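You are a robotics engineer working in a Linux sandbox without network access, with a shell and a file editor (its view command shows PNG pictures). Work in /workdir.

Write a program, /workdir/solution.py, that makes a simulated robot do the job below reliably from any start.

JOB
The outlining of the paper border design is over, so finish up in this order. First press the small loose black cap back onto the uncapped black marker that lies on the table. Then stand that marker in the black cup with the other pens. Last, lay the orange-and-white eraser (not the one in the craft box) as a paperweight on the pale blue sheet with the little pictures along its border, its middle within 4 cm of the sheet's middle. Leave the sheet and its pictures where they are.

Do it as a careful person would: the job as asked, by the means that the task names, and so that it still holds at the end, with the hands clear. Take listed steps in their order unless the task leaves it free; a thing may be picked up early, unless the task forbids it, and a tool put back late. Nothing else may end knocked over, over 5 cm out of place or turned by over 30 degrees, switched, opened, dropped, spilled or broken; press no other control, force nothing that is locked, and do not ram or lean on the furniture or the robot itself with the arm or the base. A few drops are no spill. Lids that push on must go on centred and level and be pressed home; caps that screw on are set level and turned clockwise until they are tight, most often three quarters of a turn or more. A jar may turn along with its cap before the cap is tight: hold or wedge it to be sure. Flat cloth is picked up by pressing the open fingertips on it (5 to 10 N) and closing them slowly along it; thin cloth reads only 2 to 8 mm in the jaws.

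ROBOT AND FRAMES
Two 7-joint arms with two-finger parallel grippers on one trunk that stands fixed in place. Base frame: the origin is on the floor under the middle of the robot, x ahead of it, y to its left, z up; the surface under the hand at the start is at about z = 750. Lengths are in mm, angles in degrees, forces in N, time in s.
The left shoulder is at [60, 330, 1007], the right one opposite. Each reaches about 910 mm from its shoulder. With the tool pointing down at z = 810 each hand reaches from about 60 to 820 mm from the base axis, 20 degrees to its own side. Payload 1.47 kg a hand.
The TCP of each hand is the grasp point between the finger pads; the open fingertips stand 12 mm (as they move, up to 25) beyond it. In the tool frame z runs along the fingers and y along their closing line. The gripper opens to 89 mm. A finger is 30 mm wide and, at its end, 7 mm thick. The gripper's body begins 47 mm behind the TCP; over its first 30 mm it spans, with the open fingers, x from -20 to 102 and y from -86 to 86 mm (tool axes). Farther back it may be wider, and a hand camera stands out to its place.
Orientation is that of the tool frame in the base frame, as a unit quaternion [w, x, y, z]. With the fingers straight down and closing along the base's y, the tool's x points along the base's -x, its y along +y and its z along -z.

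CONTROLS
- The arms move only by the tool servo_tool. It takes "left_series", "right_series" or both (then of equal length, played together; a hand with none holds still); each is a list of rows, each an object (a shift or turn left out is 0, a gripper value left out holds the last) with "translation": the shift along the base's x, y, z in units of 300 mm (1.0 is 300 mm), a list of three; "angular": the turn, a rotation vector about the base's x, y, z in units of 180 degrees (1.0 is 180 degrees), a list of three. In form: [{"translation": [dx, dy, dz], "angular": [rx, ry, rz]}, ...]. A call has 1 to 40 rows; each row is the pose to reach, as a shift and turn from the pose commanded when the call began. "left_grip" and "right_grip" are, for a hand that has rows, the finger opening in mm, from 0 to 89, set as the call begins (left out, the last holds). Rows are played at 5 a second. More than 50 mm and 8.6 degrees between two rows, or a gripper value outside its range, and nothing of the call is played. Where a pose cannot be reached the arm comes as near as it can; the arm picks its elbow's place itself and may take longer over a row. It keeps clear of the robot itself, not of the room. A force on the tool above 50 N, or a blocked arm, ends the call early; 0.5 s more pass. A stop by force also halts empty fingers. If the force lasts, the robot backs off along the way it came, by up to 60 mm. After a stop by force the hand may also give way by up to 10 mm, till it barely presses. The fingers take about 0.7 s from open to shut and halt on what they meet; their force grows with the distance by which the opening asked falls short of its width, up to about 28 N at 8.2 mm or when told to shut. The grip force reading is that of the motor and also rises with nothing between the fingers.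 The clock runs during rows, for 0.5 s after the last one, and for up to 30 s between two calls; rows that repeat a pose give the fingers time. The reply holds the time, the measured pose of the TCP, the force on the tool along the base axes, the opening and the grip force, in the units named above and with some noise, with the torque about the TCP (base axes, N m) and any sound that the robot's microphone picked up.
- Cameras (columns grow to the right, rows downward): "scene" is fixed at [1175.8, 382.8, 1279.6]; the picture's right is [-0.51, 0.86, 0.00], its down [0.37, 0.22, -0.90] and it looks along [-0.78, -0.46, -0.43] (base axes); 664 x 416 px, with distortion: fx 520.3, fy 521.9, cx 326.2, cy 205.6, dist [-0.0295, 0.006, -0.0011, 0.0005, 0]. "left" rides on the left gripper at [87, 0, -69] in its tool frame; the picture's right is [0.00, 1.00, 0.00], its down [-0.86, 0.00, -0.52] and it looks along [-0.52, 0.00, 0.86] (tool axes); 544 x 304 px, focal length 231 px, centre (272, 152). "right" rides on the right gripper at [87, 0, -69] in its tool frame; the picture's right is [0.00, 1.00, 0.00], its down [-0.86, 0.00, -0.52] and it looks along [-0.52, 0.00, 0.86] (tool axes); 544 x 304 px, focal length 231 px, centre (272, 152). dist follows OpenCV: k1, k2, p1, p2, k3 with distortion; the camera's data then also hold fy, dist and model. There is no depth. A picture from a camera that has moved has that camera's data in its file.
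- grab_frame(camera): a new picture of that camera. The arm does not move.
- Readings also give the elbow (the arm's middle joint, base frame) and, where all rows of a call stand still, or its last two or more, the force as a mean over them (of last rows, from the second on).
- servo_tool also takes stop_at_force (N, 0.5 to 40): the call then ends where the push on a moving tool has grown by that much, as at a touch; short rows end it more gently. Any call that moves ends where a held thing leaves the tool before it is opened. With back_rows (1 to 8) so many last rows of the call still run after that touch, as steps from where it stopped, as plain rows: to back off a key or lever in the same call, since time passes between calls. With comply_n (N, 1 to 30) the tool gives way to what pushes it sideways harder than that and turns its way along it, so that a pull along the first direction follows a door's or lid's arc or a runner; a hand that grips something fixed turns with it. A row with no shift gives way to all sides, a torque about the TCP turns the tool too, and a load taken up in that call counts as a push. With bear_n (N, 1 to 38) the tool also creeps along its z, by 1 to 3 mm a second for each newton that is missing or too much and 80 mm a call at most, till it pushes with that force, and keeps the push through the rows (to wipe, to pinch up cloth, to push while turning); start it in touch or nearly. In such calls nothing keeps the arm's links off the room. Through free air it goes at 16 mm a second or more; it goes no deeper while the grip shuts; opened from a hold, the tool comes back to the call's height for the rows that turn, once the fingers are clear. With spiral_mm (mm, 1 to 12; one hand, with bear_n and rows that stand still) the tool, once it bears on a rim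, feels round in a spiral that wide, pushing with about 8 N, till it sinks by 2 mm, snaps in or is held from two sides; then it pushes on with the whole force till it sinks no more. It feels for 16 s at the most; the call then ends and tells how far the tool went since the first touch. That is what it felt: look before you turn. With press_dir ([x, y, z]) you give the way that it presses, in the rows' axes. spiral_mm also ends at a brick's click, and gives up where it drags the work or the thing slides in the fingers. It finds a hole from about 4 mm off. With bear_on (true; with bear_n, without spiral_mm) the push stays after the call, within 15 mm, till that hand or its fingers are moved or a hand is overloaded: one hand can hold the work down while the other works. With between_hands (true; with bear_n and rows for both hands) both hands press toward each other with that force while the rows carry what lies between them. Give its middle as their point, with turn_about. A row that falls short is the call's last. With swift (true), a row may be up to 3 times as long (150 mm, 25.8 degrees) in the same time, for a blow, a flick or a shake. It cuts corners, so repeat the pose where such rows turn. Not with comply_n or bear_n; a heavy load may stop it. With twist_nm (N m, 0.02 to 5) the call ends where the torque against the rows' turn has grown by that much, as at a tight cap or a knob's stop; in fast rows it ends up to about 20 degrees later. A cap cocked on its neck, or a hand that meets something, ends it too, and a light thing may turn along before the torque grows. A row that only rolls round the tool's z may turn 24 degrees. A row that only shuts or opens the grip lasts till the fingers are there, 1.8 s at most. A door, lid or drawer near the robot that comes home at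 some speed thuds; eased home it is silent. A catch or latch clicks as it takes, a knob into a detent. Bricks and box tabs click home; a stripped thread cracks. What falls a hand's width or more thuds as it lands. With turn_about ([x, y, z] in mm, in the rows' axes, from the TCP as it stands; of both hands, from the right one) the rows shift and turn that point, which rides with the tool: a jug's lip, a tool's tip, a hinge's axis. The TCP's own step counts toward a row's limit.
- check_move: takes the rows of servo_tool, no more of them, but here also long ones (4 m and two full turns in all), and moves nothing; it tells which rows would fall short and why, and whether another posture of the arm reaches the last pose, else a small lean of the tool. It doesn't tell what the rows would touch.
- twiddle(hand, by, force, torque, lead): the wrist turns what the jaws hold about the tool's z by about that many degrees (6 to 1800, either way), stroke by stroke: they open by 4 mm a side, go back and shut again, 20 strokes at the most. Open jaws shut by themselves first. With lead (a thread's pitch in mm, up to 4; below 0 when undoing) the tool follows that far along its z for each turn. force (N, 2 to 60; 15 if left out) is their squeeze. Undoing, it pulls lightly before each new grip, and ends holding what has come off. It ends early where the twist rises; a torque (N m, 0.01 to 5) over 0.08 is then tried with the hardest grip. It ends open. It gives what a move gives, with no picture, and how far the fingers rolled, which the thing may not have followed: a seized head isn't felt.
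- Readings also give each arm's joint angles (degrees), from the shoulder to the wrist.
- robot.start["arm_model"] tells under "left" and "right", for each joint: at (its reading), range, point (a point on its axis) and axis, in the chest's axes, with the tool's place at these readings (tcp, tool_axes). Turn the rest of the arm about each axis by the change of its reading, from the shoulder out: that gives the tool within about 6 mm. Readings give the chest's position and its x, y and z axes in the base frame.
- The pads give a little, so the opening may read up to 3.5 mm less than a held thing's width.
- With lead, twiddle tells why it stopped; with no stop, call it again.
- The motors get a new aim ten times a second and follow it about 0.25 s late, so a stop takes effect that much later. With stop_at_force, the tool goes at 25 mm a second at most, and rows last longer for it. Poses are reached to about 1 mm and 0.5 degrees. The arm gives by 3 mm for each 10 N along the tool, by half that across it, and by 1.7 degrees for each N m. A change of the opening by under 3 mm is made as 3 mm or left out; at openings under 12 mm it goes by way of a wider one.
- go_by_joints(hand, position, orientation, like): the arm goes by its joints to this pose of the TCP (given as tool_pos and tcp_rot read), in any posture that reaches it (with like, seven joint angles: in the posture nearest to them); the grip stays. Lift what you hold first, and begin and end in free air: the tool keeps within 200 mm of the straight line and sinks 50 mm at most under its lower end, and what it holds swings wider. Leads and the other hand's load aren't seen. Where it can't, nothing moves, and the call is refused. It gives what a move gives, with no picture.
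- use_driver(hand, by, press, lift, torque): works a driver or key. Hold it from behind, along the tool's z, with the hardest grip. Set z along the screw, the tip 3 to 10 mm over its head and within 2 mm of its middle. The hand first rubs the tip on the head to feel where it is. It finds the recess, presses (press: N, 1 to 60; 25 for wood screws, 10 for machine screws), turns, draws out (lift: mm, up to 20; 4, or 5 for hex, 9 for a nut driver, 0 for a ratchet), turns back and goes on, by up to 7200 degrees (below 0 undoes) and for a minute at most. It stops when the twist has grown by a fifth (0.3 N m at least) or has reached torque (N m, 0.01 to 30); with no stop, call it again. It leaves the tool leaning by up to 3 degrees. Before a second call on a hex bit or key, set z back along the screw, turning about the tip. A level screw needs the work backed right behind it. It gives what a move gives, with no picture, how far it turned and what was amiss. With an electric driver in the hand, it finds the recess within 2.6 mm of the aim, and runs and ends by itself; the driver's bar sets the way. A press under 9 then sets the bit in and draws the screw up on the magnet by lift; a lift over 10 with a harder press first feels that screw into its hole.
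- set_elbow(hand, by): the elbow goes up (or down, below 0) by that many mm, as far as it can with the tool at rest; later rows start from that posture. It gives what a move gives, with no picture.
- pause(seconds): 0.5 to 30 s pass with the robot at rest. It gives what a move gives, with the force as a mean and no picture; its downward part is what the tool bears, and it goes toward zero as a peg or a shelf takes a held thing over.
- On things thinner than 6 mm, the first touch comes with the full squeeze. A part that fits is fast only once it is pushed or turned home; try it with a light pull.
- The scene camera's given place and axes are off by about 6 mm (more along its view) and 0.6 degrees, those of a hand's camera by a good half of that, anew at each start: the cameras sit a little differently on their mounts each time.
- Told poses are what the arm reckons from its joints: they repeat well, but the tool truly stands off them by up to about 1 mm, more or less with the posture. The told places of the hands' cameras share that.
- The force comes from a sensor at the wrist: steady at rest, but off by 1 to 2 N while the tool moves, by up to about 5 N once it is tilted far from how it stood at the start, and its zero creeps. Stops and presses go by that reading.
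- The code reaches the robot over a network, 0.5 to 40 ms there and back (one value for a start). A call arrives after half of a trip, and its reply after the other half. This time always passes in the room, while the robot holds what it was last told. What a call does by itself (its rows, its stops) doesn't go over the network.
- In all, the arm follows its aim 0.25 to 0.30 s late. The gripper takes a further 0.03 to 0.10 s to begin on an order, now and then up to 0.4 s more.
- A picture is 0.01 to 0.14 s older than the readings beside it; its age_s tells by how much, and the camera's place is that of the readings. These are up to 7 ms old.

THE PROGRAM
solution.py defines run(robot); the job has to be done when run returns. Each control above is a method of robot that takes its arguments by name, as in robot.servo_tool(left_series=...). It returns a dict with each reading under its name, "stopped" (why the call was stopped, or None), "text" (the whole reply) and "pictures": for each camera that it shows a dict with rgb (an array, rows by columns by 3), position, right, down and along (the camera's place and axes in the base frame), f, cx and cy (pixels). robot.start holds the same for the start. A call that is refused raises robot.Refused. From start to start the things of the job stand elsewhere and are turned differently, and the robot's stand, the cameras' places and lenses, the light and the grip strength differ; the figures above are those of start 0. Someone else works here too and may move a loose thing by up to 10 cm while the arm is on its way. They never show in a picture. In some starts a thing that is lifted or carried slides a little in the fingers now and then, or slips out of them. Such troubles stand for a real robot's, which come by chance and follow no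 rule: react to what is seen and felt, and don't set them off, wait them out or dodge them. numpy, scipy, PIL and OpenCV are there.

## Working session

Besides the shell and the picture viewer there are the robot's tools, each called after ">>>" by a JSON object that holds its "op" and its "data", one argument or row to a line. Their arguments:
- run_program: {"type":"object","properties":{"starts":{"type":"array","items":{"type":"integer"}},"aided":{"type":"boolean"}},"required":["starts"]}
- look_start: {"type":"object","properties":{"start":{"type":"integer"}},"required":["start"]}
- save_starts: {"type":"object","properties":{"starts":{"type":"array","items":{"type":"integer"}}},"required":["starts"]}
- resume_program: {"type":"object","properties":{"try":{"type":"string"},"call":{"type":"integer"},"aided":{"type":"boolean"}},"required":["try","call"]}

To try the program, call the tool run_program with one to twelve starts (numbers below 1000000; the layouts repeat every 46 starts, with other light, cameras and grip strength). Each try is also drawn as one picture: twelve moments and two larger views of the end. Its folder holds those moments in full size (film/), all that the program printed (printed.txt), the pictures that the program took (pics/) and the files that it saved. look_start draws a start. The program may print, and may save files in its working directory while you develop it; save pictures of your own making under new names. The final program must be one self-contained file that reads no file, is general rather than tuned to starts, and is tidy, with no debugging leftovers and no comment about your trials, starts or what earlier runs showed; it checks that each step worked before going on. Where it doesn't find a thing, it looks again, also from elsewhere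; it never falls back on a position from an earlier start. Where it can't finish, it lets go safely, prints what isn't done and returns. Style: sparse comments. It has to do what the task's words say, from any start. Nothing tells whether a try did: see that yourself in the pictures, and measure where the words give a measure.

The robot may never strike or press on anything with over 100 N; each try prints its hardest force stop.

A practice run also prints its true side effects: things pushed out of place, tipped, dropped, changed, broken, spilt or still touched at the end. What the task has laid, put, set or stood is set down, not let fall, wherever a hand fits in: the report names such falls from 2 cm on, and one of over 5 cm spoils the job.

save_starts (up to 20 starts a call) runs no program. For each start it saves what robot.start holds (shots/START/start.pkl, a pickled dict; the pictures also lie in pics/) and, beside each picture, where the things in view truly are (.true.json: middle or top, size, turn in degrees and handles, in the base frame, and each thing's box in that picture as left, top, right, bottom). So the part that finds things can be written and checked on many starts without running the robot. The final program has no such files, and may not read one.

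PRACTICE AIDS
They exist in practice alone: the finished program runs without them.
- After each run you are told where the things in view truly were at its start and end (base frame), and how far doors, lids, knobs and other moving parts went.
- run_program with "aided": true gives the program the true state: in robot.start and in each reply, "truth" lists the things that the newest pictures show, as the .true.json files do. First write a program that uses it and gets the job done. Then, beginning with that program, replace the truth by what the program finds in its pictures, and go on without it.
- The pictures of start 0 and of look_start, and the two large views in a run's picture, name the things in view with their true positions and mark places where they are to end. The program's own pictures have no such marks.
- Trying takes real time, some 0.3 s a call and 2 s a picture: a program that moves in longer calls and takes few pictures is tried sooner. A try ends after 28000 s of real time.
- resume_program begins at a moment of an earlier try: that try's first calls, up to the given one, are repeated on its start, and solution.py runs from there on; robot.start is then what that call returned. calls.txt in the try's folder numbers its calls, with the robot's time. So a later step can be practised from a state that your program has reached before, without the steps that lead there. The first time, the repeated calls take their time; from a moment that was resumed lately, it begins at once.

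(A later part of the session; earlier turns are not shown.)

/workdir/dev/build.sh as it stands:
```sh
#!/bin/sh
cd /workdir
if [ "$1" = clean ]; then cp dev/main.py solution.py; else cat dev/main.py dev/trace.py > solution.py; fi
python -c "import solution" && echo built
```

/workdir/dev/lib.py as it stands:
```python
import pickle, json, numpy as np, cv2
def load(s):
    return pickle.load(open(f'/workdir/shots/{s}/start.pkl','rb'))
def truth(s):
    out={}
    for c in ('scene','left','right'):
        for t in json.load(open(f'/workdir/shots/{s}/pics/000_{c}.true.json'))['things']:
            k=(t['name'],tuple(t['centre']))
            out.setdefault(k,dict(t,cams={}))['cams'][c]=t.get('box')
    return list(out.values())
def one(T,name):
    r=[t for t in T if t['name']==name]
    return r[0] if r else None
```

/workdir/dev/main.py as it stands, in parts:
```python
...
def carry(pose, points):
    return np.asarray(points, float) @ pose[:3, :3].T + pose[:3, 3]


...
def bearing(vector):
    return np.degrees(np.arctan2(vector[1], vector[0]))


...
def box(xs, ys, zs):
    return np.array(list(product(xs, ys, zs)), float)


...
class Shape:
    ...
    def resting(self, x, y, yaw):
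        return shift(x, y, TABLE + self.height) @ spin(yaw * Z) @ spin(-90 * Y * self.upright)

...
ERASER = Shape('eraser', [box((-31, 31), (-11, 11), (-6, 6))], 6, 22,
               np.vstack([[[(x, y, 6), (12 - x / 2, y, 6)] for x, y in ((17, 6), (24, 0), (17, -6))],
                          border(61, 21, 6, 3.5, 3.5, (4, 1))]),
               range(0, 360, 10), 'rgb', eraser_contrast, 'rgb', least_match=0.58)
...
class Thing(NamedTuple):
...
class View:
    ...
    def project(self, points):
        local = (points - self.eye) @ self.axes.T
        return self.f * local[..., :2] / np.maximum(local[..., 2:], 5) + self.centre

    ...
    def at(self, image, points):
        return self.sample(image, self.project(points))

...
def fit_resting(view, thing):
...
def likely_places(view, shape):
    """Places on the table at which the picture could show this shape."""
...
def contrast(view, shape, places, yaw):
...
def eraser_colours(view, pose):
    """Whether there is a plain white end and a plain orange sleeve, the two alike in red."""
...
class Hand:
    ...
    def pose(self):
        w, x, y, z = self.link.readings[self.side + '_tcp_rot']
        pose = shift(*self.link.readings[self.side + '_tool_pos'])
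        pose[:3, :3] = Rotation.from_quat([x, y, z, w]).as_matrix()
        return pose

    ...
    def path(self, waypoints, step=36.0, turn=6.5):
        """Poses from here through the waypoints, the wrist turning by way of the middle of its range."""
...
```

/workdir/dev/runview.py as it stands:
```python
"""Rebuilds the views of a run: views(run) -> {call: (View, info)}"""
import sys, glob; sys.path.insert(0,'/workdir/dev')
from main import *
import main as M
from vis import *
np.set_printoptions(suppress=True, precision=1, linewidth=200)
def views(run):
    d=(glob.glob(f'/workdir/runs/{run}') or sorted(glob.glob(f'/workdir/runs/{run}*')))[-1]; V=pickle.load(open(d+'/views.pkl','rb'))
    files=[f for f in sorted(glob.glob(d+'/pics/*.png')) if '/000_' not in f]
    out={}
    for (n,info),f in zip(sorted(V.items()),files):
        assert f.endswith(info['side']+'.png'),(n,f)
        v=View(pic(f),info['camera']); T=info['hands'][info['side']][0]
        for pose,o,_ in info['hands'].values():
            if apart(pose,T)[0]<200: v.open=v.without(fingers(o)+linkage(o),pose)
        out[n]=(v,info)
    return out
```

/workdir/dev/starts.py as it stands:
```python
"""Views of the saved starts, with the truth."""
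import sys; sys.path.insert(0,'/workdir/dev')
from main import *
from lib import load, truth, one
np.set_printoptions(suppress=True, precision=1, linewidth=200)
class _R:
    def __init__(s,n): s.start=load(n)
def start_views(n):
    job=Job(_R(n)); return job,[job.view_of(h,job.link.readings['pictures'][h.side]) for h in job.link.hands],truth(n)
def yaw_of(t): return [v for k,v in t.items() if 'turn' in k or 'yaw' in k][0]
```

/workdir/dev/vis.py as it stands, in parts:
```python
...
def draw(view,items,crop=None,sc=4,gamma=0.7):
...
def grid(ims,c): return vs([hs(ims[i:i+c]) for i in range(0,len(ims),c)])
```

View /workdir/pics/g.png

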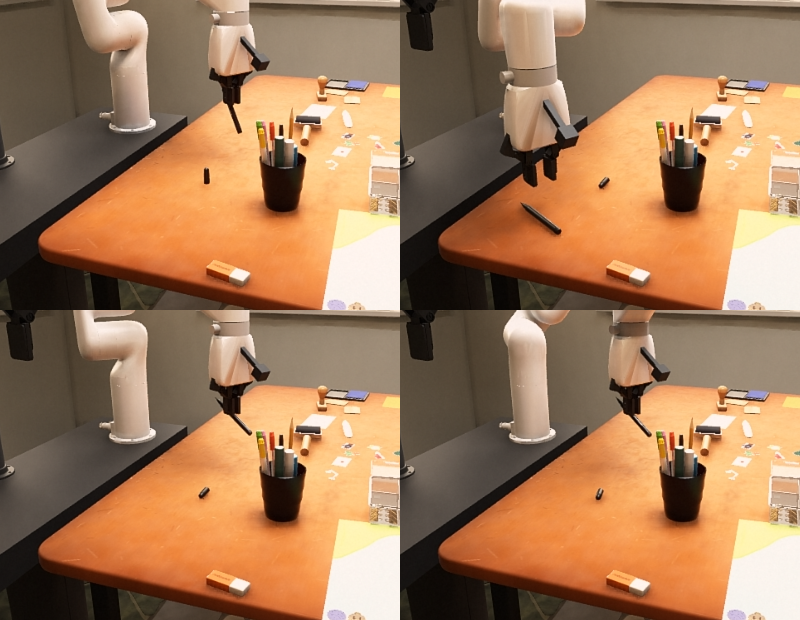

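```bash
cd /workdir && sh dev/build.sh && time python3 dev/mock.py "range(46)" "[1]" 0.0005 0.1 2>&1 | cut -c1-420
```

```text
built
4/104 ok off12 calls111 cpu16 carry2615 cup16 hands15 q392 q564 q7160 dev25 resets5 
13/113 ok off0 calls189 cpu14 carry2633 cup29 hands15 q3164 q573 q7157 dev265 resets12 2x marker slipped out of fingers.; 1x marker had to be moved to a better place first.
24/124 ok off0 calls113 cpu6 carry1915 cup76 hands15 q3110 q573 q7154 dev14 resets5 
32/132 ok off0 calls142 cpu11 carry2971 cup41 hands17 q385 q563 q7154 dev21 resets5 1x cap slipped out of fingers.; 1x cap had to be moved to a better place first.
46 of 46 {'q3': 164, 'q5': 81, 'q7': 174, 'dev': 265, 'short': 0, 'noroute': 0} [('marker slipped out of fingers.', 26), ('cap slipped out of fingers.', 9), ('eraser slipped out of fingers.', 9), ('cap had to be moved to a better place first.', 6), ('marker had to be moved to a better place first.', 5)]
real	3m55.105s
user	7m40.710s
sys	0m0.423s
```

```bash
cd /workdir && python3 dev/mock.py one 13 113 0.0005 0.1 | cut -c1-170 | head -60
```

```text
reset left [  81.  -27.  -47.  117.  -20.   82. -140.] [  27.  -17.   -5.  118.   -1.   79. -157.] dev 19
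LAND eraser [ 652. -121.  756.] 165
travel left [400. 226. 896.] h-17 l10 True [  0. -25.  17. 155.  11.  39.  -9.]
travel left [399. 230. 841.] h0 l0 True [ -6. -11.  23. 151.   7.  39.  11.]
reset right [  65.  -31.  -25.  113.  -12.   95. -138.] [  34.  -27.   -4.  113.   -2.   94. -150.] dev 6
travel right [409.  59. 907.] h48 l10 True [ 26.   8.  22. 122.  -4.  41.   3.]
travel left [430. 280. 870.] h-8 l0 True [-10. -11.  18. 145.   5.  45.  -4.]
travel right [400.  50. 852.] h48 l0 True [ 28.  17.  21. 117.  -8.  48.   6.]
reset right [ 28.  17.  22. 117.  -8.  48.   6.] [ 46.  16.   2. 117.  -1.  47.   1.] dev 2
travel right [ 397.   86. 1024.] h-5 l18 True [ 47.   0.   0. 112.  14.  54.  45.]
travel left [403. 156. 874.] h-95 l72 True [  -6.   11.   -1.  142.   71.   80. -153.]
LAND marker [489. -46. 756.] -162
PRINT Trying again: the marker slipped out of the fingers.
travel right [ 430. -400. 1100.] h-11 l0 True [ 24. -22. -28. 114. -10.  86.  10.]
travel left [482.  31. 896.] h1 l22 True [-73. -13. 110. 131.  -5.  28.  45.]
travel left [478. -49. 841.] h-162 l0 True [-123.  -27.  163.  104.   10.   51. -127.]
reset left [-123.  -27.  163.  104.   10.   51. -127.] [  45.   26.   -4.  104.    2.   50. -122.] dev 265
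LAND marker [390.  61. 756.] 147
PRINT Trying again: the marker slipped out of the fingers.
travel left [435.  57. 896.] h-36 l22 True [ 44.  -7.  -9. 146.  -3.  19.   2.]
travel left [ 430.  400. 1030.] h11 l0 True [ 19. -22. -26. 126. -10.  74.   9.]
reset right [ 24. -22. -28. 114. -10.  86.  10.] [ -8. -19.  -2. 115.  -1.  85.   1.] dev 5
travel right [380.  68. 841.] h147 l0 True [ 32.  18.  21. 117.  -9.  46. -90.]
travel right [412.   0. 841.] h0 l0 True [ 43.  12.   0. 124.  -0.  44.  43.]
PRINT Trying again: the marker had to be moved to a better place first.
LAND eraser [ 649. -153.  756.] 67
travel right [ 430. -400. 1030.] h-11 l0 True [ 20. -22. -26. 126. -10.  74.   9.]
reset left [ 19. -22. -26. 126. -10.  74.   9.] [ -8. -20.  -2. 126.  -1.  73.   1.] dev 4
travel left [410. -10. 897.] h-44 l10 True [ 18.   2.  26. 130.  -2.  38.   1.]
travel left [412.  -0. 841.] h0 l0 True [ 23.  13.  21. 124.  -7.  44.  48.]
reset left [ 22.  13.  21. 124.  -7.  44.  48.] [ 42.  12.   2. 124.  -0.  44.  43.] dev 2
travel left [430. 280. 870.] h-8 l0 True [ 26. -11. -18. 145.  -5.  45.   4.]
reset right [ 20. -22. -26. 126. -10.  74.   9.] [ -8. -20.  -3. 126.  -1.  73.   1.] dev 4
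travel right [ 397.   86. 1024.] h-5 l18 True [ 15.   0.  32. 112.  13.  54.  46.]
reset left [ 26. -11. -18. 145.  -5.  45.   4.] [  9. -10.  -1. 145.  -0.  45.   0.] dev 1
travel left [403. 156. 874.] h-95 l72 True [  13.   11.  -21.  142.   73.   83. -154.]
reset right [ 21.  -1.  35. 123. -25.  33.  83.] [ 56.  -1.   0. 123. -26.  33.  84.] dev 0
travel right [ 496.   30. 1090.] h40 l25 True [ 51.  -2. -11. 108.  -1.  49.   0.]
travel right [ 542.   68. 1090.] h40 l25 True [ 50.  10. -12.  94.   3.  51.  -2.]
travel right [ 577.   98. 1090.] h40 l25 True [ 49.  20. -11.  81.   5.  55.  -3.]
travel right [ 578.   98. 1024.] h40 l22 True [ 49.  23. -11.  86.   6.  50.  -3.]
travel right [ 739. -121.  973.] h17 l34 True [ 32.  27. -17.  95.  15.  26. -10.]
travel right [ 622. -172.  896.] h16 l10 True [ 34.  20. -20. 107.  10.  44.  -7.]
travel right [ 642. -171.  842.] h67 l22 True [ 12.  27.  -1. 107.  31.  38. -79.]
travel right [ 788. -106.  844.] h15 l22 True [ 31.  54. -22.  67.  24.  40.  -9.]
travel right [ 784. -108.  854.] h30 l22 True [ 25.  52. -15.  68.  24.  42. -27.]
travel right [ 739. -121.  973.] h17 l34 True [ 38.  28. -24.  94.  22.  27. -14.]
travel right [ 771. -111.  896.] h17 l22 True [ 32.  46. -22.  73.  22.  43. -12.]
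reset left [   8.   11.  -25.  139.   65.   89. -153.] [ -16.   10.   -0.  139.   63.   85. -151.] dev 1
travel left [ 430.  400. 1030.] h11 l0 True [-28. -21.  14. 126.   5.  74.  -5.]
reset right [ 32.  46. -22.  73.  22.  43. -12.] [ 24.  44. -10.  73.  10.  41.  -5.] dev 2
travel right [ 430. -400. 1030.] h-11 l0 True [ 16. -22. -23. 126.  -9.  74.   8.]
PRINT Done.
13/113 ok off0 calls189 cpu19 carry2633 cup29 hands15 q3164 q573 q7157 dev265 resets12 2x marker slipped out of fingers.; 1x marker had to be moved to a better place firs
```

>>> {"op": "run_program", "data": {
  "starts": [10,12,13,16,19,21]
}}

```text
start 10: the program ran to its end; ended at 187 s after 121 calls; force stops 0; side effects: none; picture: runs/029_start10/film.png
truly, at the start (base frame, mm): permanent marker middle [387.0, 230.0, 756.0], turned 90.0 degrees; pen cup middle [623.0, -57.0, 796.0], turned 50.0 degrees; eraser middle [304.0, -196.0, 756.0], turned -107.0 degrees; border sheet middle [787.0, -105.0, 750.0], its own corners [[904.0, -237.0, 750.0], [885.0, 41.0, 750.0], [670.0, 27.0, 750.0], [689.0, -252.0, 750.0]], 100% lying open; felt pen cap middle [583.0, -58.0, 886.0], turned -81.0 degrees; permanent marker cap middle [400.0, 50.0, 767.0], turned 90.0 degrees; felt pen cap middle [586.0, -38.0, 894.0], turned -132.0 degrees; felt pen cap middle [598.0, -24.0, 888.0], turned 179.0 degrees; whiteboard marker cap middle [610.0, -69.0, 871.0], turned -12.0 degrees; gel pen cap middle [617.0, -17.0, 882.0], turned 132.0 degrees; paint marker cap middle [627.0, -75.0, 864.0], turned 84.0 degrees; ballpoint pen cap middle [634.0, -19.0, 876.0], turned 87.0 degrees; felt pen middle [591.0, -58.0, 826.0], turned -81.0 degrees; highlighter cap middle [639.0, -60.0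, 848.0], turned -161.0 degrees; felt pen middle [594.0, -42.0, 830.0], turned -132.0 degrees; whiteboard marker middle [610.0, -69.0, 818.0], turned -12.0 degrees
truly, at the end (base frame, mm): permanent marker middle [620.0, -51.0, 821.0], turned 26.0 degrees; pen cup middle [623.0, -57.0, 796.0], turned 50.0 degrees; eraser middle [787.0, -104.0, 756.0], turned 30.0 degrees; border sheet middle [787.0, -105.0, 750.0], its own corners [[904.0, -237.0, 750.0], [885.0, 41.0, 750.0], [670.0, 27.0, 750.0], [689.0, -252.0, 750.0]], 100% lying open; rubber roller middle [534.0, 384.0, 762.0], turned 98.0 degrees; lamp cut-out middle [626.0, 225.0, 750.0], its own corners [[636.0, 198.0, 750.0], [638.0, 229.0, 750.0], [608.0, 236.0, 750.0], [621.0, 200.0, 750.0]], 100% lying open; felt pen cap middle [583.0, -58.0, 886.0], turned -81.0 degrees; whiteboard marker cap middle [610.0, -69.0, 871.0], turned -12.0 degrees; paint marker cap middle [627.0, -75.0, 864.0], turned 84.0 degrees; felt pen cap middle [586.0, -38.0, 894.0], turned -131.0 degrees; permanent marker cap middle [620.0, -51.0, 877.0], turned 68.0 degrees; backpack cut-out middle [722.0, -237.0, 751.0], its own corners [[753.0, -248.0, 750.0], [734.0, -221.0, 751.0], [699.0, -225.0, 751.0], [694.0, -252.0, 751.0]], 100% lying open; felt pen middle [591.0, -58.0, 826.0], turned -81.0 degrees; felt pen cap middle [598.0, -24.0, 888.0], turned 179.0 degrees; whiteboard marker middle [610.0, -69.0, 818.0], turned -12.0 degrees; highlighter cap middle [639.0, -60.0, 848.0], turned -161.0 degrees
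truly, parts that move: roller drum turns from 0 (shut) to 360 (open) degrees: 0.6 at the start, 0.6 to 0.6 on the way, 0.6 at the end; box latch turns from 0 (shut) to 128 (open) degrees: 128 at the start, 128 to 128 on the way, 128 at the end; binder clip jaw turns from 0 (shut) to 35 (open) degrees: -0 at the start, -0 to -0 on the way, -0 at the end; binder clip jaw turns from 0 (shut) to 35 (open) degrees: -0 at the start, -0 to -0 on the way, -0 at the end; binder clip jaw turns from 0 (shut) to 35 (open) degrees: -0 at the start, -0 to -0 on the way, -0 at the end
Done.
cpu 20 calls 121

start 12: the program ran to its end; ended at 241 s after 172 calls; force stops 0; side effects: none; picture: runs/029_start12/film.png
truly, at the start (base frame, mm): permanent marker middle [387.0, 280.0, 756.0], turned 90.0 degrees; pen cup middle [555.0, -128.0, 796.0], turned -21.0 degrees; eraser middle [429.0, -4.0, 756.0], turned 66.0 degrees; border sheet middle [787.0, -55.0, 750.0], its own corners [[904.0, -187.0, 750.0], [885.0, 91.0, 750.0], [670.0, 77.0, 750.0], [689.0, -202.0, 750.0]], 100% lying open; felt pen cap middle [541.0, -90.0, 886.0], turned -151.0 degrees; felt pen cap middle [560.0, -86.0, 894.0], turned 158.0 degrees; whiteboard marker cap middle [539.0, -120.0, 871.0], turned -83.0 degrees; paint marker cap middle [540.0, -137.0, 864.0], turned 14.0 degrees; felt pen cap middle [577.0, -93.0, 888.0], turned 109.0 degrees; gel pen cap middle [591.0, -109.0, 882.0], turned 61.0 degrees; highlighter cap middle [558.0, -144.0, 848.0], turned 129.0 degrees; ballpoint pen cap middle [595.0, -126.0, 876.0], turned 17.0 degrees; felt pen middle [543.0, -98.0, 826.0], turned -151.0 degrees; felt pen middle [559.0, -96.0, 830.0], turned 158.0 degrees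; whiteboard marker middle [539.0, -120.0, 818.0], turned -83.0 degrees; paint marker middle [540.0, -137.0, 815.0], turned 14.0 degrees
truly, at the end (base frame, mm): permanent marker middle [559.0, -126.0, 821.0], turned 21.0 degrees; pen cup middle [555.0, -128.0, 796.0], turned -21.0 degrees; eraser middle [787.0, -59.0, 756.0], turned 150.0 degrees; border sheet middle [787.0, -55.0, 750.0], its own corners [[904.0, -187.0, 750.0], [885.0, 91.0, 750.0], [670.0, 76.0, 750.0], [689.0, -202.0, 750.0]], 100% lying open; rubber roller middle [534.0, 434.0, 762.0], turned 98.0 degrees; roller drum middle [525.0, 500.0, 766.0], turned to 0.6 degrees (shut 0.0, open 360.0); paint marker cap middle [540.0, -137.0, 864.0], turned 14.0 degrees; highlighter cap middle [558.0, -144.0, 848.0], turned 129.0 degrees; permanent marker cap middle [559.0, -126.0, 877.0], turned 60.0 degrees; whiteboard marker cap middle [539.0, -120.0, 871.0], turned -82.0 degrees; envelope cut-out middle [635.0, 355.0, 750.0], its own corners [[648.0, 327.0, 750.0], [655.0, 379.0, 751.0], [622.0, 384.0, 751.0], [615.0, 331.0, 750.0]], 100% lying open; ballpoint pen cap middle [595.0, -126.0, 876.0], turned 17.0 degrees; plant cut-out middle [649.0, 415.0, 750.0], its own corners [[670.0, 416.0, 750.0], [666.0, 427.0, 750.0], [633.0, 424.0, 751.0], [641.0, 398.0, 750.0]], 100% lying open; felt pen cap middle [541.0, -90.0, 886.0], turned -151.0 degrees; pencil middle [587.0, -141.0, 840.0], turned -32.0 degrees; paint marker middle [540.0, -137.0, 815.0], turned 14.0 degrees
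truly, parts that move: roller drum turns from 0 (shut) to 360 (open) degrees: 0.6 at the start, 0.6 to 0.6 on the way, 0.6 at the end; box latch turns from 0 (shut) to 128 (open) degrees: 128 at the start, 128 to 128 on the way, 128 at the end; binder clip jaw turns from 0 (shut) to 35 (open) degrees: -0 at the start, -0 to -0 on the way, -0 at the end; binder clip jaw turns from 0 (shut) to 35 (open) degrees: -0 at the start, -0 to -0 on the way, -0 at the end; binder clip jaw turns from 0 (shut) to 35 (open) degrees: -0 at the start, -0 to -0 on the way, -0 at the end
Trying again: the fingers did not get round the eraser.
Done.
cpu 26 calls 172

start 13: the program ran to its end; ended at 184 s after 124 calls; force stops 0; side effects: none; picture: runs/029_start13/film.png
truly, at the start (base frame, mm): permanent marker middle [387.0, 230.0, 756.0], turned 90.0 degrees; pen cup middle [580.0, 100.0, 796.0], turned -19.0 degrees; eraser middle [610.0, -175.0, 756.0], turned 100.0 degrees; border sheet middle [787.0, -106.0, 750.0], its own corners [[904.0, -238.0, 750.0], [886.0, 41.0, 750.0], [670.0, 26.0, 750.0], [688.0, -252.0, 750.0]], 100% lying open; felt pen cap middle [565.0, 137.0, 886.0], turned -150.0 degrees; felt pen cap middle [584.0, 142.0, 894.0], turned 159.0 degrees; whiteboard marker cap middle [564.0, 107.0, 871.0], turned -81.0 degrees; felt pen cap middle [601.0, 135.0, 888.0], turned 110.0 degrees; paint marker cap middle [565.0, 90.0, 864.0], turned 15.0 degrees; gel pen cap middle [615.0, 120.0, 882.0], turned 63.0 degrees; ballpoint pen cap middle [620.0, 103.0, 876.0], turned 18.0 degrees; highlighter cap middle [583.0, 84.0, 848.0], turned 130.0 degrees; felt pen middle [567.0, 129.0, 826.0], turned -150.0 degrees; felt pen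 middle [583.0, 132.0, 830.0], turned 159.0 degrees; whiteboard marker middle [564.0, 107.0, 818.0], turned -81.0 degrees; felt pen middle [597.0, 127.0, 827.0], turned 110.0 degrees
truly, at the end (base frame, mm): permanent marker middle [585.0, 104.0, 821.0], turned 40.0 degrees; pen cup middle [580.0, 100.0, 796.0], turned -19.0 degrees; eraser middle [787.0, -106.0, 756.0], turned 15.0 degrees; border sheet middle [787.0, -106.0, 750.0], its own corners [[904.0, -238.0, 750.0], [885.0, 41.0, 750.0], [670.0, 26.0, 750.0], [688.0, -252.0, 750.0]], 100% lying open; roller drum middle [525.0, 450.0, 766.0], turned to 0.6 degrees (shut 0.0, open 360.0); rubber roller middle [534.0, 384.0, 762.0], turned 98.0 degrees; felt pen cap middle [565.0, 137.0, 886.0], turned -150.0 degrees; felt pen cap middle [584.0, 142.0, 894.0], turned 159.0 degrees; felt pen cap middle [601.0, 135.0, 888.0], turned 110.0 degrees; camera cut-out middle [634.0, 415.0, 750.0], its own corners [[642.0, 393.0, 750.0], [651.0, 430.0, 751.0], [629.0, 436.0, 751.0], [620.0, 399.0, 750.0]], 100% lying open; plant cut-out middle [649.0, 365.0, 750.0], its own corners [[670.0, 366.0, 750.0], [666.0, 377.0, 750.0], [633.0, 373.0, 751.0], [641.0, 348.0, 750.0]], 100% lying open; whiteboard marker cap middle [564.0, 107.0, 871.0], turned -81.0 degrees; envelope cut-out middle [635.0, 304.0, 750.0], its own corners [[648.0, 277.0, 750.0], [655.0, 328.0, 751.0], [622.0, 333.0, 751.0], [615.0, 281.0, 750.0]], 100% lying open; lined note slip middle [525.0, 605.0, 750.0], its own corners [[557.0, 538.0, 750.0], [568.0, 665.0, 750.0], [493.0, 672.0, 750.0], [482.0, 545.0, 750.0]], 100% lying open; paper burnisher middle [615.0, 550.0, 753.0], turned 102.0 degrees; gel pen cap middle [615.0, 120.0, 882.0], turned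 63.0 degrees
truly, parts that move: roller drum turns from 0 (shut) to 360 (open) degrees: 0.6 at the start, 0.6 to 0.6 on the way, 0.6 at the end; box latch turns from 0 (shut) to 128 (open) degrees: 128 at the start, 128 to 128 on the way, 128 at the end; binder clip jaw turns from 0 (shut) to 35 (open) degrees: -0 at the start, -0 to -0 on the way, -0 at the end; binder clip jaw turns from 0 (shut) to 35 (open) degrees: -0 at the start, -0 to -0 on the way, -0 at the end; binder clip jaw turns from 0 (shut) to 35 (open) degrees: -0 at the start, -0 to -0 on the way, -0 at the end
Done.
cpu 18 calls 124

start 16: the program ran to its end; ended at 289 s after 203 calls; force stops 0; side effects: none; picture: runs/029_start16/film.png
truly, at the start (base frame, mm): permanent marker middle [437.0, 230.0, 756.0], turned 90.0 degrees; pen cup middle [547.0, -90.0, 796.0], turned -16.0 degrees; eraser middle [563.0, 30.0, 756.0], turned -128.0 degrees; border sheet middle [837.0, -105.0, 750.0], its own corners [[954.0, -237.0, 750.0], [935.0, 41.0, 750.0], [720.0, 27.0, 750.0], [739.0, -252.0, 750.0]], 100% lying open; felt pen cap middle [530.0, -53.0, 886.0], turned -147.0 degrees; whiteboard marker cap middle [530.0, -83.0, 871.0], turned -78.0 degrees; felt pen cap middle [549.0, -48.0, 894.0], turned 162.0 degrees; paint marker cap middle [532.0, -100.0, 864.0], turned 18.0 degrees; felt pen cap middle [567.0, -54.0, 888.0], turned 113.0 degrees; gel pen cap middle [581.0, -68.0, 882.0], turned 65.0 degrees; highlighter cap middle [551.0, -106.0, 848.0], turned 133.0 degrees; ballpoint pen cap middle [587.0, -85.0, 876.0], turned 21.0 degrees; felt pen middle [533.0, -61.0, 826.0], turned -147.0 degrees; whiteboard marker middle [530.0, -83.0, 818.0],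 turned -78.0 degrees; paint marker middle [532.0, -100.0, 815.0], turned 18.0 degrees; pencil middle [580.0, -101.0, 840.0], turned -27.0 degrees
truly, at the end (base frame, mm): permanent marker middle [552.0, -85.0, 821.0], turned 27.0 degrees; pen cup middle [547.0, -90.0, 796.0], turned -16.0 degrees; eraser middle [563.0, 30.0, 756.0], turned -128.0 degrees; border sheet middle [837.0, -105.0, 750.0], its own corners [[954.0, -237.0, 750.0], [935.0, 41.0, 750.0], [720.0, 27.0, 750.0], [739.0, -252.0, 750.0]], 100% lying open; roller drum middle [575.0, 450.0, 766.0], turned to 0.6 degrees (shut 0.0, open 360.0); rubber roller middle [584.0, 384.0, 762.0], turned 98.0 degrees; lined note slip middle [575.0, 605.0, 750.0], its own corners [[607.0, 539.0, 750.0], [618.0, 665.0, 750.0], [542.0, 672.0, 750.0], [531.0, 545.0, 750.0]], 100% lying open; camera cut-out middle [684.0, 415.0, 750.0], its own corners [[692.0, 394.0, 750.0], [701.0, 431.0, 751.0], [679.0, 436.0, 751.0], [670.0, 399.0, 750.0]], 100% lying open; paint marker cap middle [532.0, -100.0, 864.0], turned 18.0 degrees; envelope cut-out middle [685.0, 305.0, 750.0], its own corners [[698.0, 277.0, 750.0], [705.0, 329.0, 751.0], [672.0, 334.0, 751.0], [665.0, 281.0, 750.0]], 100% lying open; plant cut-out middle [699.0, 365.0, 750.0], its own corners [[720.0, 366.0, 750.0], [716.0, 377.0, 750.0], [683.0, 374.0, 751.0], [691.0, 348.0, 750.0]], 100% lying open; paper burnisher middle [665.0, 550.0, 753.0], turned 102.0 degrees; whiteboard marker cap middle [530.0, -83.0, 871.0], turned -78.0 degrees; highlighter cap middle [551.0, -106.0, 848.0], turned 133.0 degrees; permanent marker cap middle [552.0, -85.0, 877.0], turned 72.0 degrees; lamp cut-out middle [676.0, 225.0, 750.0], its own corners [[686.0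, 198.0, 750.0], [688.0, 229.0, 750.0], [658.0, 236.0, 750.0], [671.0, 200.0, 750.0]], 100% lying open
truly, parts that move: roller drum turns from 0 (shut) to 360 (open) degrees: 0.6 at the start, 0.6 to 0.6 on the way, 0.6 at the end; box latch turns from 0 (shut) to 128 (open) degrees: 128 at the start, 128 to 128 on the way, 128 at the end; binder clip jaw turns from 0 (shut) to 35 (open) degrees: -0 at the start, -0 to -0 on the way, -0 at the end; binder clip jaw turns from 0 (shut) to 35 (open) degrees: -0 at the start, -0 to -0 on the way, -0 at the end; binder clip jaw turns from 0 (shut) to 35 (open) degrees: -0 at the start, -0 to -0 on the way, -0 at the end; binder clip jaw turns from 0 (shut) to 35 (open) degrees: -0 at the start, -0 to -0 on the way, -0 at the end; binder clip jaw turns from 0 (shut) to 35 (open) degrees: -0 at the start, -0 to -0 on the way, -0 at the end; binder clip jaw turns from 0 (shut) to 35 (open) degrees: -0 at the start, -0 to -0 on the way, -0 at the end
Stopping: the eraser is nowhere to be seen.
Not done: lay the eraser on the sheet.
cpu 49 calls 203

start 19: the program ran to its end; ended at 227 s after 175 calls; force stops 0; side effects: none; picture: runs/029_start19/film.png
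truly, at the start (base frame, mm): permanent marker middle [437.0, 230.0, 756.0], turned 90.0 degrees; pen cup middle [590.0, -39.0, 796.0], turned -44.0 degrees; eraser middle [476.0, -110.0, 756.0], turned -120.0 degrees; border sheet middle [837.0, -106.0, 750.0], its own corners [[954.0, -238.0, 750.0], [936.0, 41.0, 750.0], [720.0, 26.0, 750.0], [738.0, -252.0, 750.0]], 100% lying open; felt pen cap middle [592.0, 1.0, 886.0], turned -175.0 degrees; felt pen cap middle [612.0, -3.0, 894.0], turned 134.0 degrees; whiteboard marker cap middle [578.0, -25.0, 871.0], turned -106.0 degrees; permanent marker cap middle [450.0, 50.0, 767.0], turned 90.0 degrees; felt pen cap middle [624.0, -16.0, 888.0], turned 85.0 degrees; paint marker cap middle [572.0, -41.0, 864.0], turned -10.0 degrees; gel pen cap middle [630.0, -36.0, 882.0], turned 37.0 degrees; felt pen middle [591.0, -7.0, 826.0], turned -175.0 degrees; highlighter cap middle [586.0, -55.0, 848.0], turned 105.0 degrees; felt pen middle [606.0, -11.0, 830.0], turned 134.0 degrees; ballpoint pen cap middle [627.0, -53.0, 876.0], turned -7.0 degrees; whiteboard marker middle [578.0, -25.0, 818.0], turned -106.0 degrees
truly, at the end (base frame, mm): permanent marker middle [597.0, -36.0, 821.0], turned 29.0 degrees; pen cup middle [590.0, -39.0, 796.0], turned -44.0 degrees; eraser middle [838.0, -104.0, 756.0], turned -166.0 degrees; border sheet middle [836.0, -103.0, 750.0], its own corners [[950.0, -237.0, 750.0], [938.0, 41.0, 750.0], [722.0, 32.0, 750.0], [734.0, -247.0, 750.0]], 100% lying open; roller drum middle [575.0, 450.0, 766.0], turned to 0.6 degrees (shut 0.0, open 360.0); rubber roller middle [584.0, 384.0, 762.0], turned 98.0 degrees; lined note slip middle [575.0, 605.0, 750.0], its own corners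 [[607.0, 538.0, 750.0], [618.0, 665.0, 750.0], [543.0, 672.0, 750.0], [532.0, 545.0, 750.0]], 100% lying open; camera cut-out middle [684.0, 415.0, 750.0], its own corners [[692.0, 393.0, 750.0], [701.0, 430.0, 751.0], [679.0, 436.0, 751.0], [670.0, 399.0, 750.0]], 100% lying open; envelope cut-out middle [685.0, 304.0, 750.0], its own corners [[698.0, 277.0, 750.0], [705.0, 328.0, 751.0], [672.0, 333.0, 751.0], [665.0, 281.0, 750.0]], 100% lying open; plant cut-out middle [699.0, 365.0, 750.0], its own corners [[720.0, 366.0, 750.0], [716.0, 377.0, 750.0], [683.0, 373.0, 751.0], [691.0, 348.0, 750.0]], 100% lying open; paper burnisher middle [665.0, 550.0, 753.0], turned 102.0 degrees; lamp cut-out middle [676.0, 224.0, 750.0], its own corners [[686.0, 197.0, 750.0], [689.0, 229.0, 750.0], [658.0, 236.0, 750.0], [671.0, 200.0, 750.0]], 100% lying open; paint marker cap middle [572.0, -41.0, 864.0], turned -10.0 degrees; highlighter cap middle [586.0, -55.0, 848.0], turned 105.0 degrees; clock cut-out middle [751.0, 427.0, 750.0], its own corners [[762.0, 410.0, 750.0], [769.0, 431.0, 751.0], [741.0, 442.0, 751.0], [735.0, 417.0, 750.0]], 100% lying open; ballpoint pen cap middle [627.0, -53.0, 876.0], turned -7.0 degrees
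truly, parts that move: roller drum turns from 0 (shut) to 360 (open) degrees: 0.6 at the start, 0.6 to 0.6 on the way, 0.6 at the end; binder clip jaw turns from 0 (shut) to 35 (open) degrees: -0 at the start, -0 to -0 on the way, -0 at the end; binder clip jaw turns from 0 (shut) to 35 (open) degrees: -0 at the start, -0 to -0 on the way, -0 at the end; box latch turns from 0 (shut) to 128 (open) degrees: 128 at the start, 128 to 128 on the way, 128 at the end; binder clip jaw turns from 0 (shut) to 35 (open) degrees: -0 at the start, -0 to -0 on the way, -0 at the end; binder clip jaw turns from 0 (shut) to 35 (open) degrees: -0 at the start, -0 to -0 on the way, -0 at the end
Done.
cpu 16 calls 175

start 21: the program ran to its end; ended at 347 s after 237 calls; force stops 0; side effects: none; picture: runs/029_start21/film.png
truly, at the start (base frame, mm): permanent marker middle [387.0, 280.0, 756.0], turned 90.0 degrees; pen cup middle [588.0, -149.0, 796.0], turned 107.0 degrees; eraser middle [399.0, -79.0, 756.0], turned 82.0 degrees; border sheet middle [787.0, -55.0, 750.0], its own corners [[904.0, -187.0, 750.0], [885.0, 91.0, 750.0], [670.0, 77.0, 750.0], [689.0, -202.0, 750.0]], 100% lying open; felt pen cap middle [552.0, -170.0, 894.0], turned -74.0 degrees; felt pen cap middle [547.0, -152.0, 888.0], turned -123.0 degrees; gel pen cap middle [551.0, -132.0, 882.0], turned -171.0 degrees; felt pen cap middle [567.0, -183.0, 886.0], turned -23.0 degrees; ballpoint pen cap middle [562.0, -119.0, 876.0], turned 145.0 degrees; whiteboard marker cap middle [592.0, -166.0, 871.0], turned 45.0 degrees; paint marker cap middle [605.0, -155.0, 864.0], turned 142.0 degrees; highlighter cap middle [599.0, -137.0, 848.0], turned -103.0 degrees; felt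 pen middle [560.0, -166.0, 830.0], turned -74.0 degrees; felt pen middle [556.0, -151.0, 827.0], turned -123.0 degrees; permanent marker cap middle [400.0, 100.0, 767.0], turned 90.0 degrees; pencil middle [579.0, -115.0, 840.0], turned 97.0 degrees
truly, at the end (base frame, mm): permanent marker middle [584.0, -146.0, 821.0], turned -33.0 degrees; pen cup middle [588.0, -149.0, 796.0], turned 107.0 degrees; eraser middle [780.0, -56.0, 756.0], turned 15.0 degrees; border sheet middle [787.0, -55.0, 750.0], its own corners [[904.0, -187.0, 750.0], [885.0, 91.0, 750.0], [670.0, 77.0, 750.0], [689.0, -202.0, 750.0]], 100% lying open; rubber roller middle [534.0, 434.0, 762.0], turned 98.0 degrees; felt pen cap middle [552.0, -170.0, 894.0], turned -74.0 degrees; felt pen cap middle [567.0, -183.0, 886.0], turned -23.0 degrees; felt pen cap middle [547.0, -152.0, 888.0], turned -123.0 degrees; whiteboard marker cap middle [592.0, -166.0, 871.0], turned 45.0 degrees; gel pen cap middle [551.0, -132.0, 882.0], turned -171.0 degrees; permanent marker cap middle [584.0, -146.0, 877.0], turned 41.0 degrees; felt pen middle [560.0, -165.0, 830.0], turned -74.0 degrees; felt pen middle [572.0, -176.0, 826.0], turned -23.0 degrees; paint marker cap middle [605.0, -155.0, 864.0], turned 142.0 degrees; ballpoint pen cap middle [562.0, -119.0, 876.0], turned 145.0 degrees; felt pen middle [556.0, -151.0, 827.0], turned -123.0 degrees
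truly, parts that move: roller drum turns from 0 (shut) to 360 (open) degrees: 0.6 at the start, 0.6 to 0.6 on the way, 0.6 at the end; binder clip jaw turns from 0 (shut) to 35 (open) degrees: -0 at the start, -0 to -0 on the way, -0 at the end; binder clip jaw turns from 0 (shut) to 35 (open) degrees: -0 at the start, -0 to -0 on the way, -0 at the end; binder clip jaw turns from 0 (shut) to 35 (open) degrees: -0 at the start, -0 to -0 on the way, -0 at the end; binder clip jaw turns from 0 (shut) to 35 (open) degrees: -0 at the start, -0 to -0 on the way, -0 at the end; box latch turns from 0 (shut) to 128 (open) degrees: 128 at the start, 128 to 128 on the way, 128 at the end; binder clip jaw turns from 0 (shut) to 35 (open) degrees: -0 at the start, -0 to -0 on the way, -0 at the end
Trying again: the fingers did not get round the marker.
Trying again: the cap slipped out of the fingers.
Trying again: the cap had to be moved to a better place first.
Trying again: the cap slipped out of the fingers.
Trying again: the cap had to be moved to a better place first.
Done.
cpu 38 calls 237
```

```bash
cd /workdir; grep -n "eraser" runs/029_start16/trace.txt | cut -c1-150 | head -40; cat dev/vis.py | head -50; cat dev/t12.py | head -60
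```

```text
4:  0   spot view eraser = (<ERASER [565.2  27.  756. ] y-129>)
105: 93 > locate right eraser
108: 96   spot view96 eraser = ()
111: 99   spot view99 eraser = (<ERASER [771.8  74.8 756. ] y94>)
114:102   spot view102 eraser = (<ERASER [562.7  30.1 756. ] y-129>)
117:105   spot view105 eraser = (<ERASER [563.   29.2 756. ] y-128>)
120:108   spot view108 eraser = ()
127:114   spot view114 eraser = (<ERASER [561.7  29.9 756. ] y-129> <ERASER [561.7  29.8 756. ] y-129>)
130:117   spot view117 eraser = ()
133:120   spot view120 eraser = ()
136:123   spot view123 eraser = ()
139:126   spot view126 eraser = ()
142:129   spot view129 eraser = ()
145:132   spot view132 eraser = ()
148:135   spot view135 eraser = ()
151:138   spot view138 eraser = (<ERASER [562.6  30.8 756. ] y-128>)
154:141   spot view141 eraser = ()
158:145   spot view145 eraser = ()
161:148   spot view148 eraser = ()
164:151   spot view151 eraser = ()
167:154   spot view154 eraser = ()
170:157   spot view157 eraser = ()
173:160   spot view160 eraser = (<ERASER [563.1  28.2 756. ] y-128>)
176:163   spot view163 eraser = ()
180:167   spot view167 eraser = (<ERASER [770.7  75.1 756. ] y95>)
182:170   spot view170 eraser = (<ERASER [771.2  74.6 756. ] y94>)
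185:173   spot view173 eraser = (<ERASER [562.5  29.3 756. ] y-129> <ERASER [562.6  29.3 756. ] y-129> +1)
188:176   spot view176 eraser = ()
191:179   spot view179 eraser = ()
194:182   spot view182 eraser = (<ERASER [564.4  28.1 756. ] y-130>)
198:186   spot view186 eraser = (<ERASER [562.9  28.6 756. ] y-128>)
202:190   spot view190 eraser = (<ERASER [561.8  27.9 756. ] y-129>)
205:193   spot view193 eraser = ()
208:196   spot view196 eraser = ()
211:199   spot view199 eraser = ()
212:199 !! locate the eraser is nowhere to be seen
import sys; sys.path.insert(0,'/workdir/dev')
import numpy as np, cv2, json, pickle
from scipy.spatial.transform import Rotation
def P(rep,h):
    q=rep[h+'_tcp_rot']; T=np.eye(4); T[:3,:3]=Rotation.from_quat([*q[1:],q[0]]).as_matrix(); T[:3,3]=rep[h+'_tool_pos']; return T
def pic(path):
    d=json.load(open(path[:-4]+'.json')); d['rgb']=cv2.imread(path)[:,:,::-1].copy(); return d
def draw(view,items,crop=None,sc=4,gamma=0.7):
    im=(255*(view.rgb[:,:,::-1]/255)**gamma).astype(np.uint8).copy()
    im[view.open<0.5]=im[view.open<0.5]*0.7+np.array([60,0,0])
    x0,y0,x1,y1=crop or (0,0,im.shape[1],im.shape[0])
    im=cv2.resize(im[y0:y1,x0:x1],None,fx=sc,fy=sc,interpolation=cv2.INTER_CUBIC)
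    for parts,T in items:
        p,n=view.outline(parts,T); px=view.project(p@T[:3,:3].T+T[:3,3])
        for u,v in px: cv2.circle(im,(int((u-x0+.5)*sc),int((v-y0+.5)*sc)),1 if sc>2 else 0,(0,255,0),-1)
    return im
def hs(ims):
    H=max(i.shape[0] for i in ims); return np.hstack([np.pad(i,((0,H-i.shape[0]),(0,4),(0,0))) for i in ims])
def vs(ims):
    W=max(i.shape[1] for i in ims); return np.vstack([np.pad(i,((0,4),(0,W-i.shape[1]),(0,0))) for i in ims])
def grid(ims,c): return vs([hs(ims[i:i+c]) for i in range(0,len(ims),c)])
"""Collects eraser candidates as rectified patches."""
import sys,re,os; sys.path.insert(0,'/workdir/dev')
from starts import *
from runview import views, glob
import main as M, pickle
M.eraser_colours=lambda v,p: True
G=box(np.arange(-55,56),np.arange(-35,36),[6])
def f(n):
    out=[]
    if isinstance(n,int):
        job,vs_,T=start_views(n); good=[one(T,'eraser')['centre'][:2]]; vs_=dict(enumerate(vs_))
    else:
        try: vs_={k:v for k,(v,_) in views(n).items()}
        except Exception: return []
        tr=open(f'/workdir/runs/{n}/trace.txt').read(); s=int(n.split('start')[1])%46
        good=[one(truth(s),'eraser')['centre'][:2]]+[[float(x) for x in m.split()[:2]] for m in re.findall(r'take \w+ <ERASER \[([^\]]*)\]',tr)]
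        good+=[[float(x) for x in m.split()[:2]] for m in re.findall(r'eraser = \(<ERASER \[([^\]]*)\]',tr)[-1:]]+[[679,-165]]*(n=='023_start33')
        ks=[int(k) for k in re.findall(r'spot view(\d+)',tr)]; vs_={k:v for k,v in vs_.items() if k in ks}
    for k,v in vs_.items():
        seen=[]
        for t in M.detect(v,[ERASER]):
            if any(norm(t.place-s)<6 and abs(wrap(y-bearing(t.pose[:3,0])))<10 for s,y in seen): continue
            seen.append((t.place,bearing(t.pose[:3,0]))); P=carry(t.pose,G); r=fit_resting(v,t)
            out.append(dict(run=n,k=k,off=min(norm(t.place[:2]-g) for g in good),place=t.place,dist=norm(t.place-v.eye),match=r.match,weakest=r.weakest,seen=r.seen,
                rgb=v.at(v.rgb,P).reshape(111,71,3).astype(np.uint8),open=v.at(v.open,P).reshape(111,71)>.5))
    return out
if __name__=='__main__':
    from multiprocessing import Pool
    runs=[os.path.basename(d) for d in sorted(glob.glob('/workdir/runs/0[12]*')) if os.path.exists(d+'/views.pkl') and os.path.exists(d+'/trace.txt') and os.path.basename(d)>='012']
    R=sum(Pool(2).map(f,runs+list(range(60)),1),[]); pickle.dump(R,open('/workdir/dev/t12.pkl','wb')); print(len(R),sum(r['off']<10 for r in R))
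```

View /workdir/runs/029_start16/film.png

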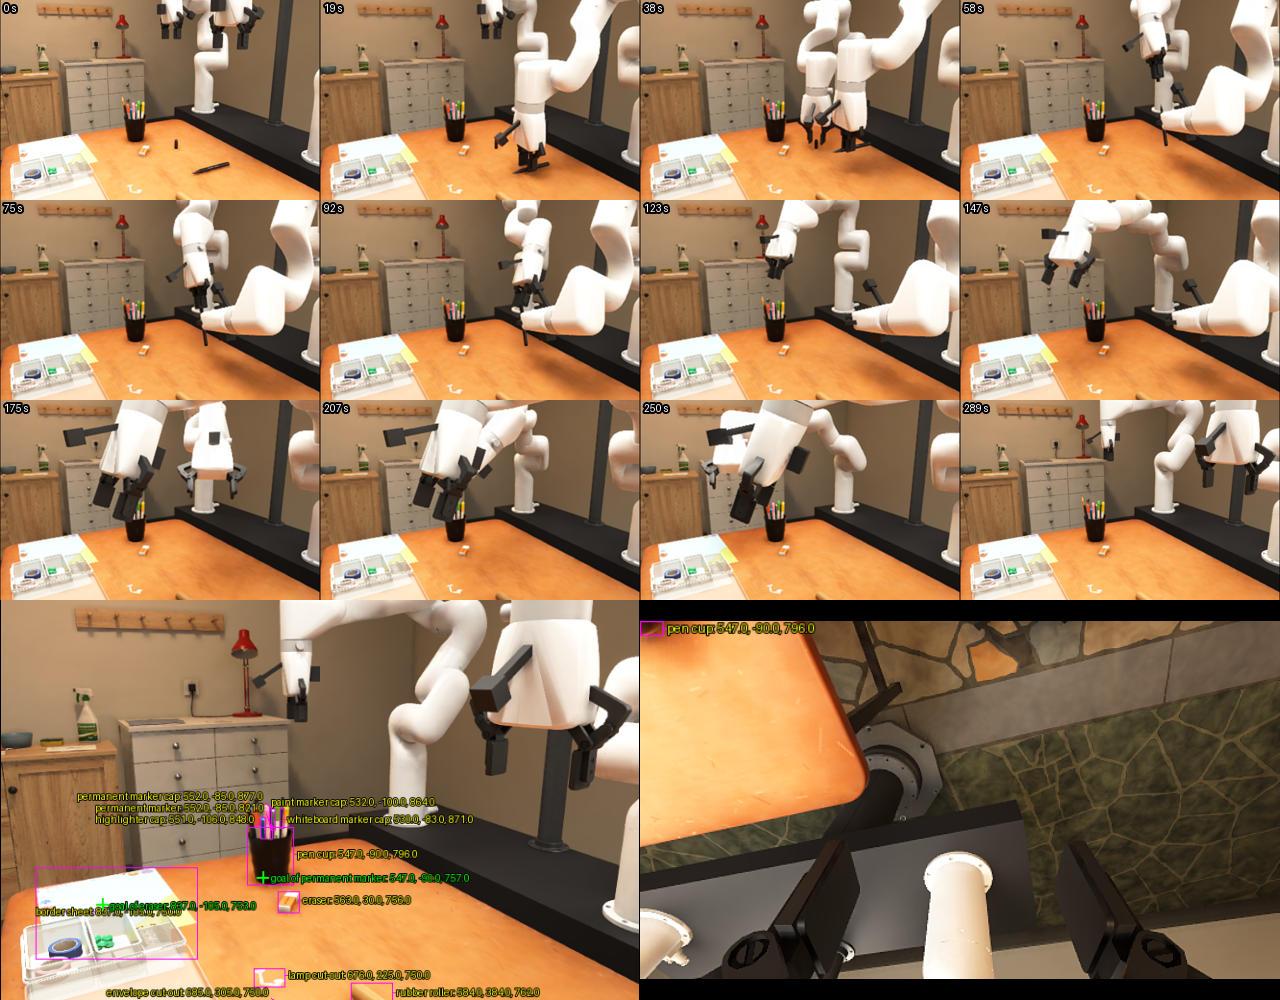

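```bash
cd /workdir && cat > /tmp/t16.py <<'E'
import sys; sys.path.insert(0,'dev')
from runview import *
V=views('029_start16'); t=Thing(ERASER,ERASER.resting(563,30,-128)); ims=[]
def col(view,pose):
    def patch(xs, ys):
        points = carry(pose, box(xs, ys, [6]))
        colours = view.at(view.rgb, points)[view.at(view.open, points) > 0.5]
        if len(colours) < len(points) / 2: return np.zeros(3), np.inf
        colour = np.median(colours, axis=0)
        return colour, np.percentile(norm(colours - colour, axis=1), 70).round()
    return patch((13, 17, 21, 25), (-6, -2, 2, 6)),patch(range(-24, 2, 5), (-6.5, 6.5))
f=Thing(ERASER,ERASER.resting(771.5,74.8,94))
for k,th in [(96,t),(99,t),(141,t),(145,t),(176,t),(179,t),(102,t),(99,f),(167,f),(170,f)]:
    v,_=V[k]; r=fit_resting(v,th); u=v.project(th.place).astype(int); u=np.clip(u,50,[494,254])
    pl=likely_places(v,ERASER); near=pl[norm(pl-th.place,axis=1)<5]
    print(k,r.pose[:2,3],round(bearing(r.pose[:3,0])),np.round(r[1:],2),col(v,r.pose),eraser_colours(v,r.pose),len(near),len(near) and max(contrast(v,ERASER,near,y).max() for y in range(0,360,10)),norm(v.eye-th.place).round())
    ims.append(draw(v,[],(u[0]-50,u[1]-50,u[0]+50,u[1]+50),3,1))
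cv2.imwrite('pics/g.png',grid(ims,4))
E
python3 /tmp/t16.py
```

```text
96 [563.8  30.3] -128 [1.  0.9 0.8] ((array([255. , 255. , 253.6], dtype=float32), np.float32(2.0)), (array([254.7, 216.8, 114.4], dtype=float32), np.float32(36.0))) False 7 1.0 240.0
99 [563.4  30.1] -129 [1.  0.9 0.8] ((array([254.7, 254.8, 253.9], dtype=float32), np.float32(1.0)), (array([255. , 224. , 136.3], dtype=float32), np.float32(33.0))) False 7 1.0 239.0
141 [564.1  31.2] -128 [1.  0.7 0.3] ((array([110.4,  53.2,  38.4], dtype=float32), np.float32(61.0)), (array([255. , 203.2, 116.3], dtype=float32), np.float32(2.0))) False 7 0.1446661 448.0
145 [561.1  28.9] -129 [0.4 1.  0. ] ((array([0., 0., 0.]), inf), (array([254.7, 202.7, 106.6], dtype=float32), np.float32(5.0))) False 4 0.0 391.0
176 [563.2  28. ] -128 [1.  0.9 0.9] ((array([254.8, 254.5, 254.6], dtype=float32), np.float32(1.0)), (array([255. , 254.7, 245.9], dtype=float32), np.float32(5.0))) False 5 0.5092276 351.0
179 [563.  30.] -128 [0. 0. 0.] ((array([0., 0., 0.]), inf), (array([0., 0., 0.]), inf)) False 0 0 398.0
102 [562.8  30.1] -129 [1.  0.9 0.9] ((array([255. , 254.7, 254.7], dtype=float32), np.float32(2.0)), (array([254.8, 197.1, 104.3], dtype=float32), np.float32(16.0))) True 7 1.0 397.0
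99 [771.8  74.8] 94 [1.  0.7 0. ] ((array([254.9, 254.7, 235.5], dtype=float32), np.float32(2.0)), (array([250. , 216.5, 138.2], dtype=float32), np.float32(21.0))) True 9 0.79338855 323.0
167 [770.7  75.1] 94 [1.  0.6 0.1] ((array([254.9, 254.9, 251.6], dtype=float32), np.float32(2.0)), (array([251.6, 235.8, 156.6], dtype=float32), np.float32(21.0))) True 9 0.8 328.0
170 [771.2  74.6] 94 [1.  0.6 0. ] ((array([254.8, 254.6, 255. ], dtype=float32), np.float32(1.0)), (array([251.3, 237.6, 164.3], dtype=float32), np.float32(17.0))) True 9 0.7535326 327.0
```

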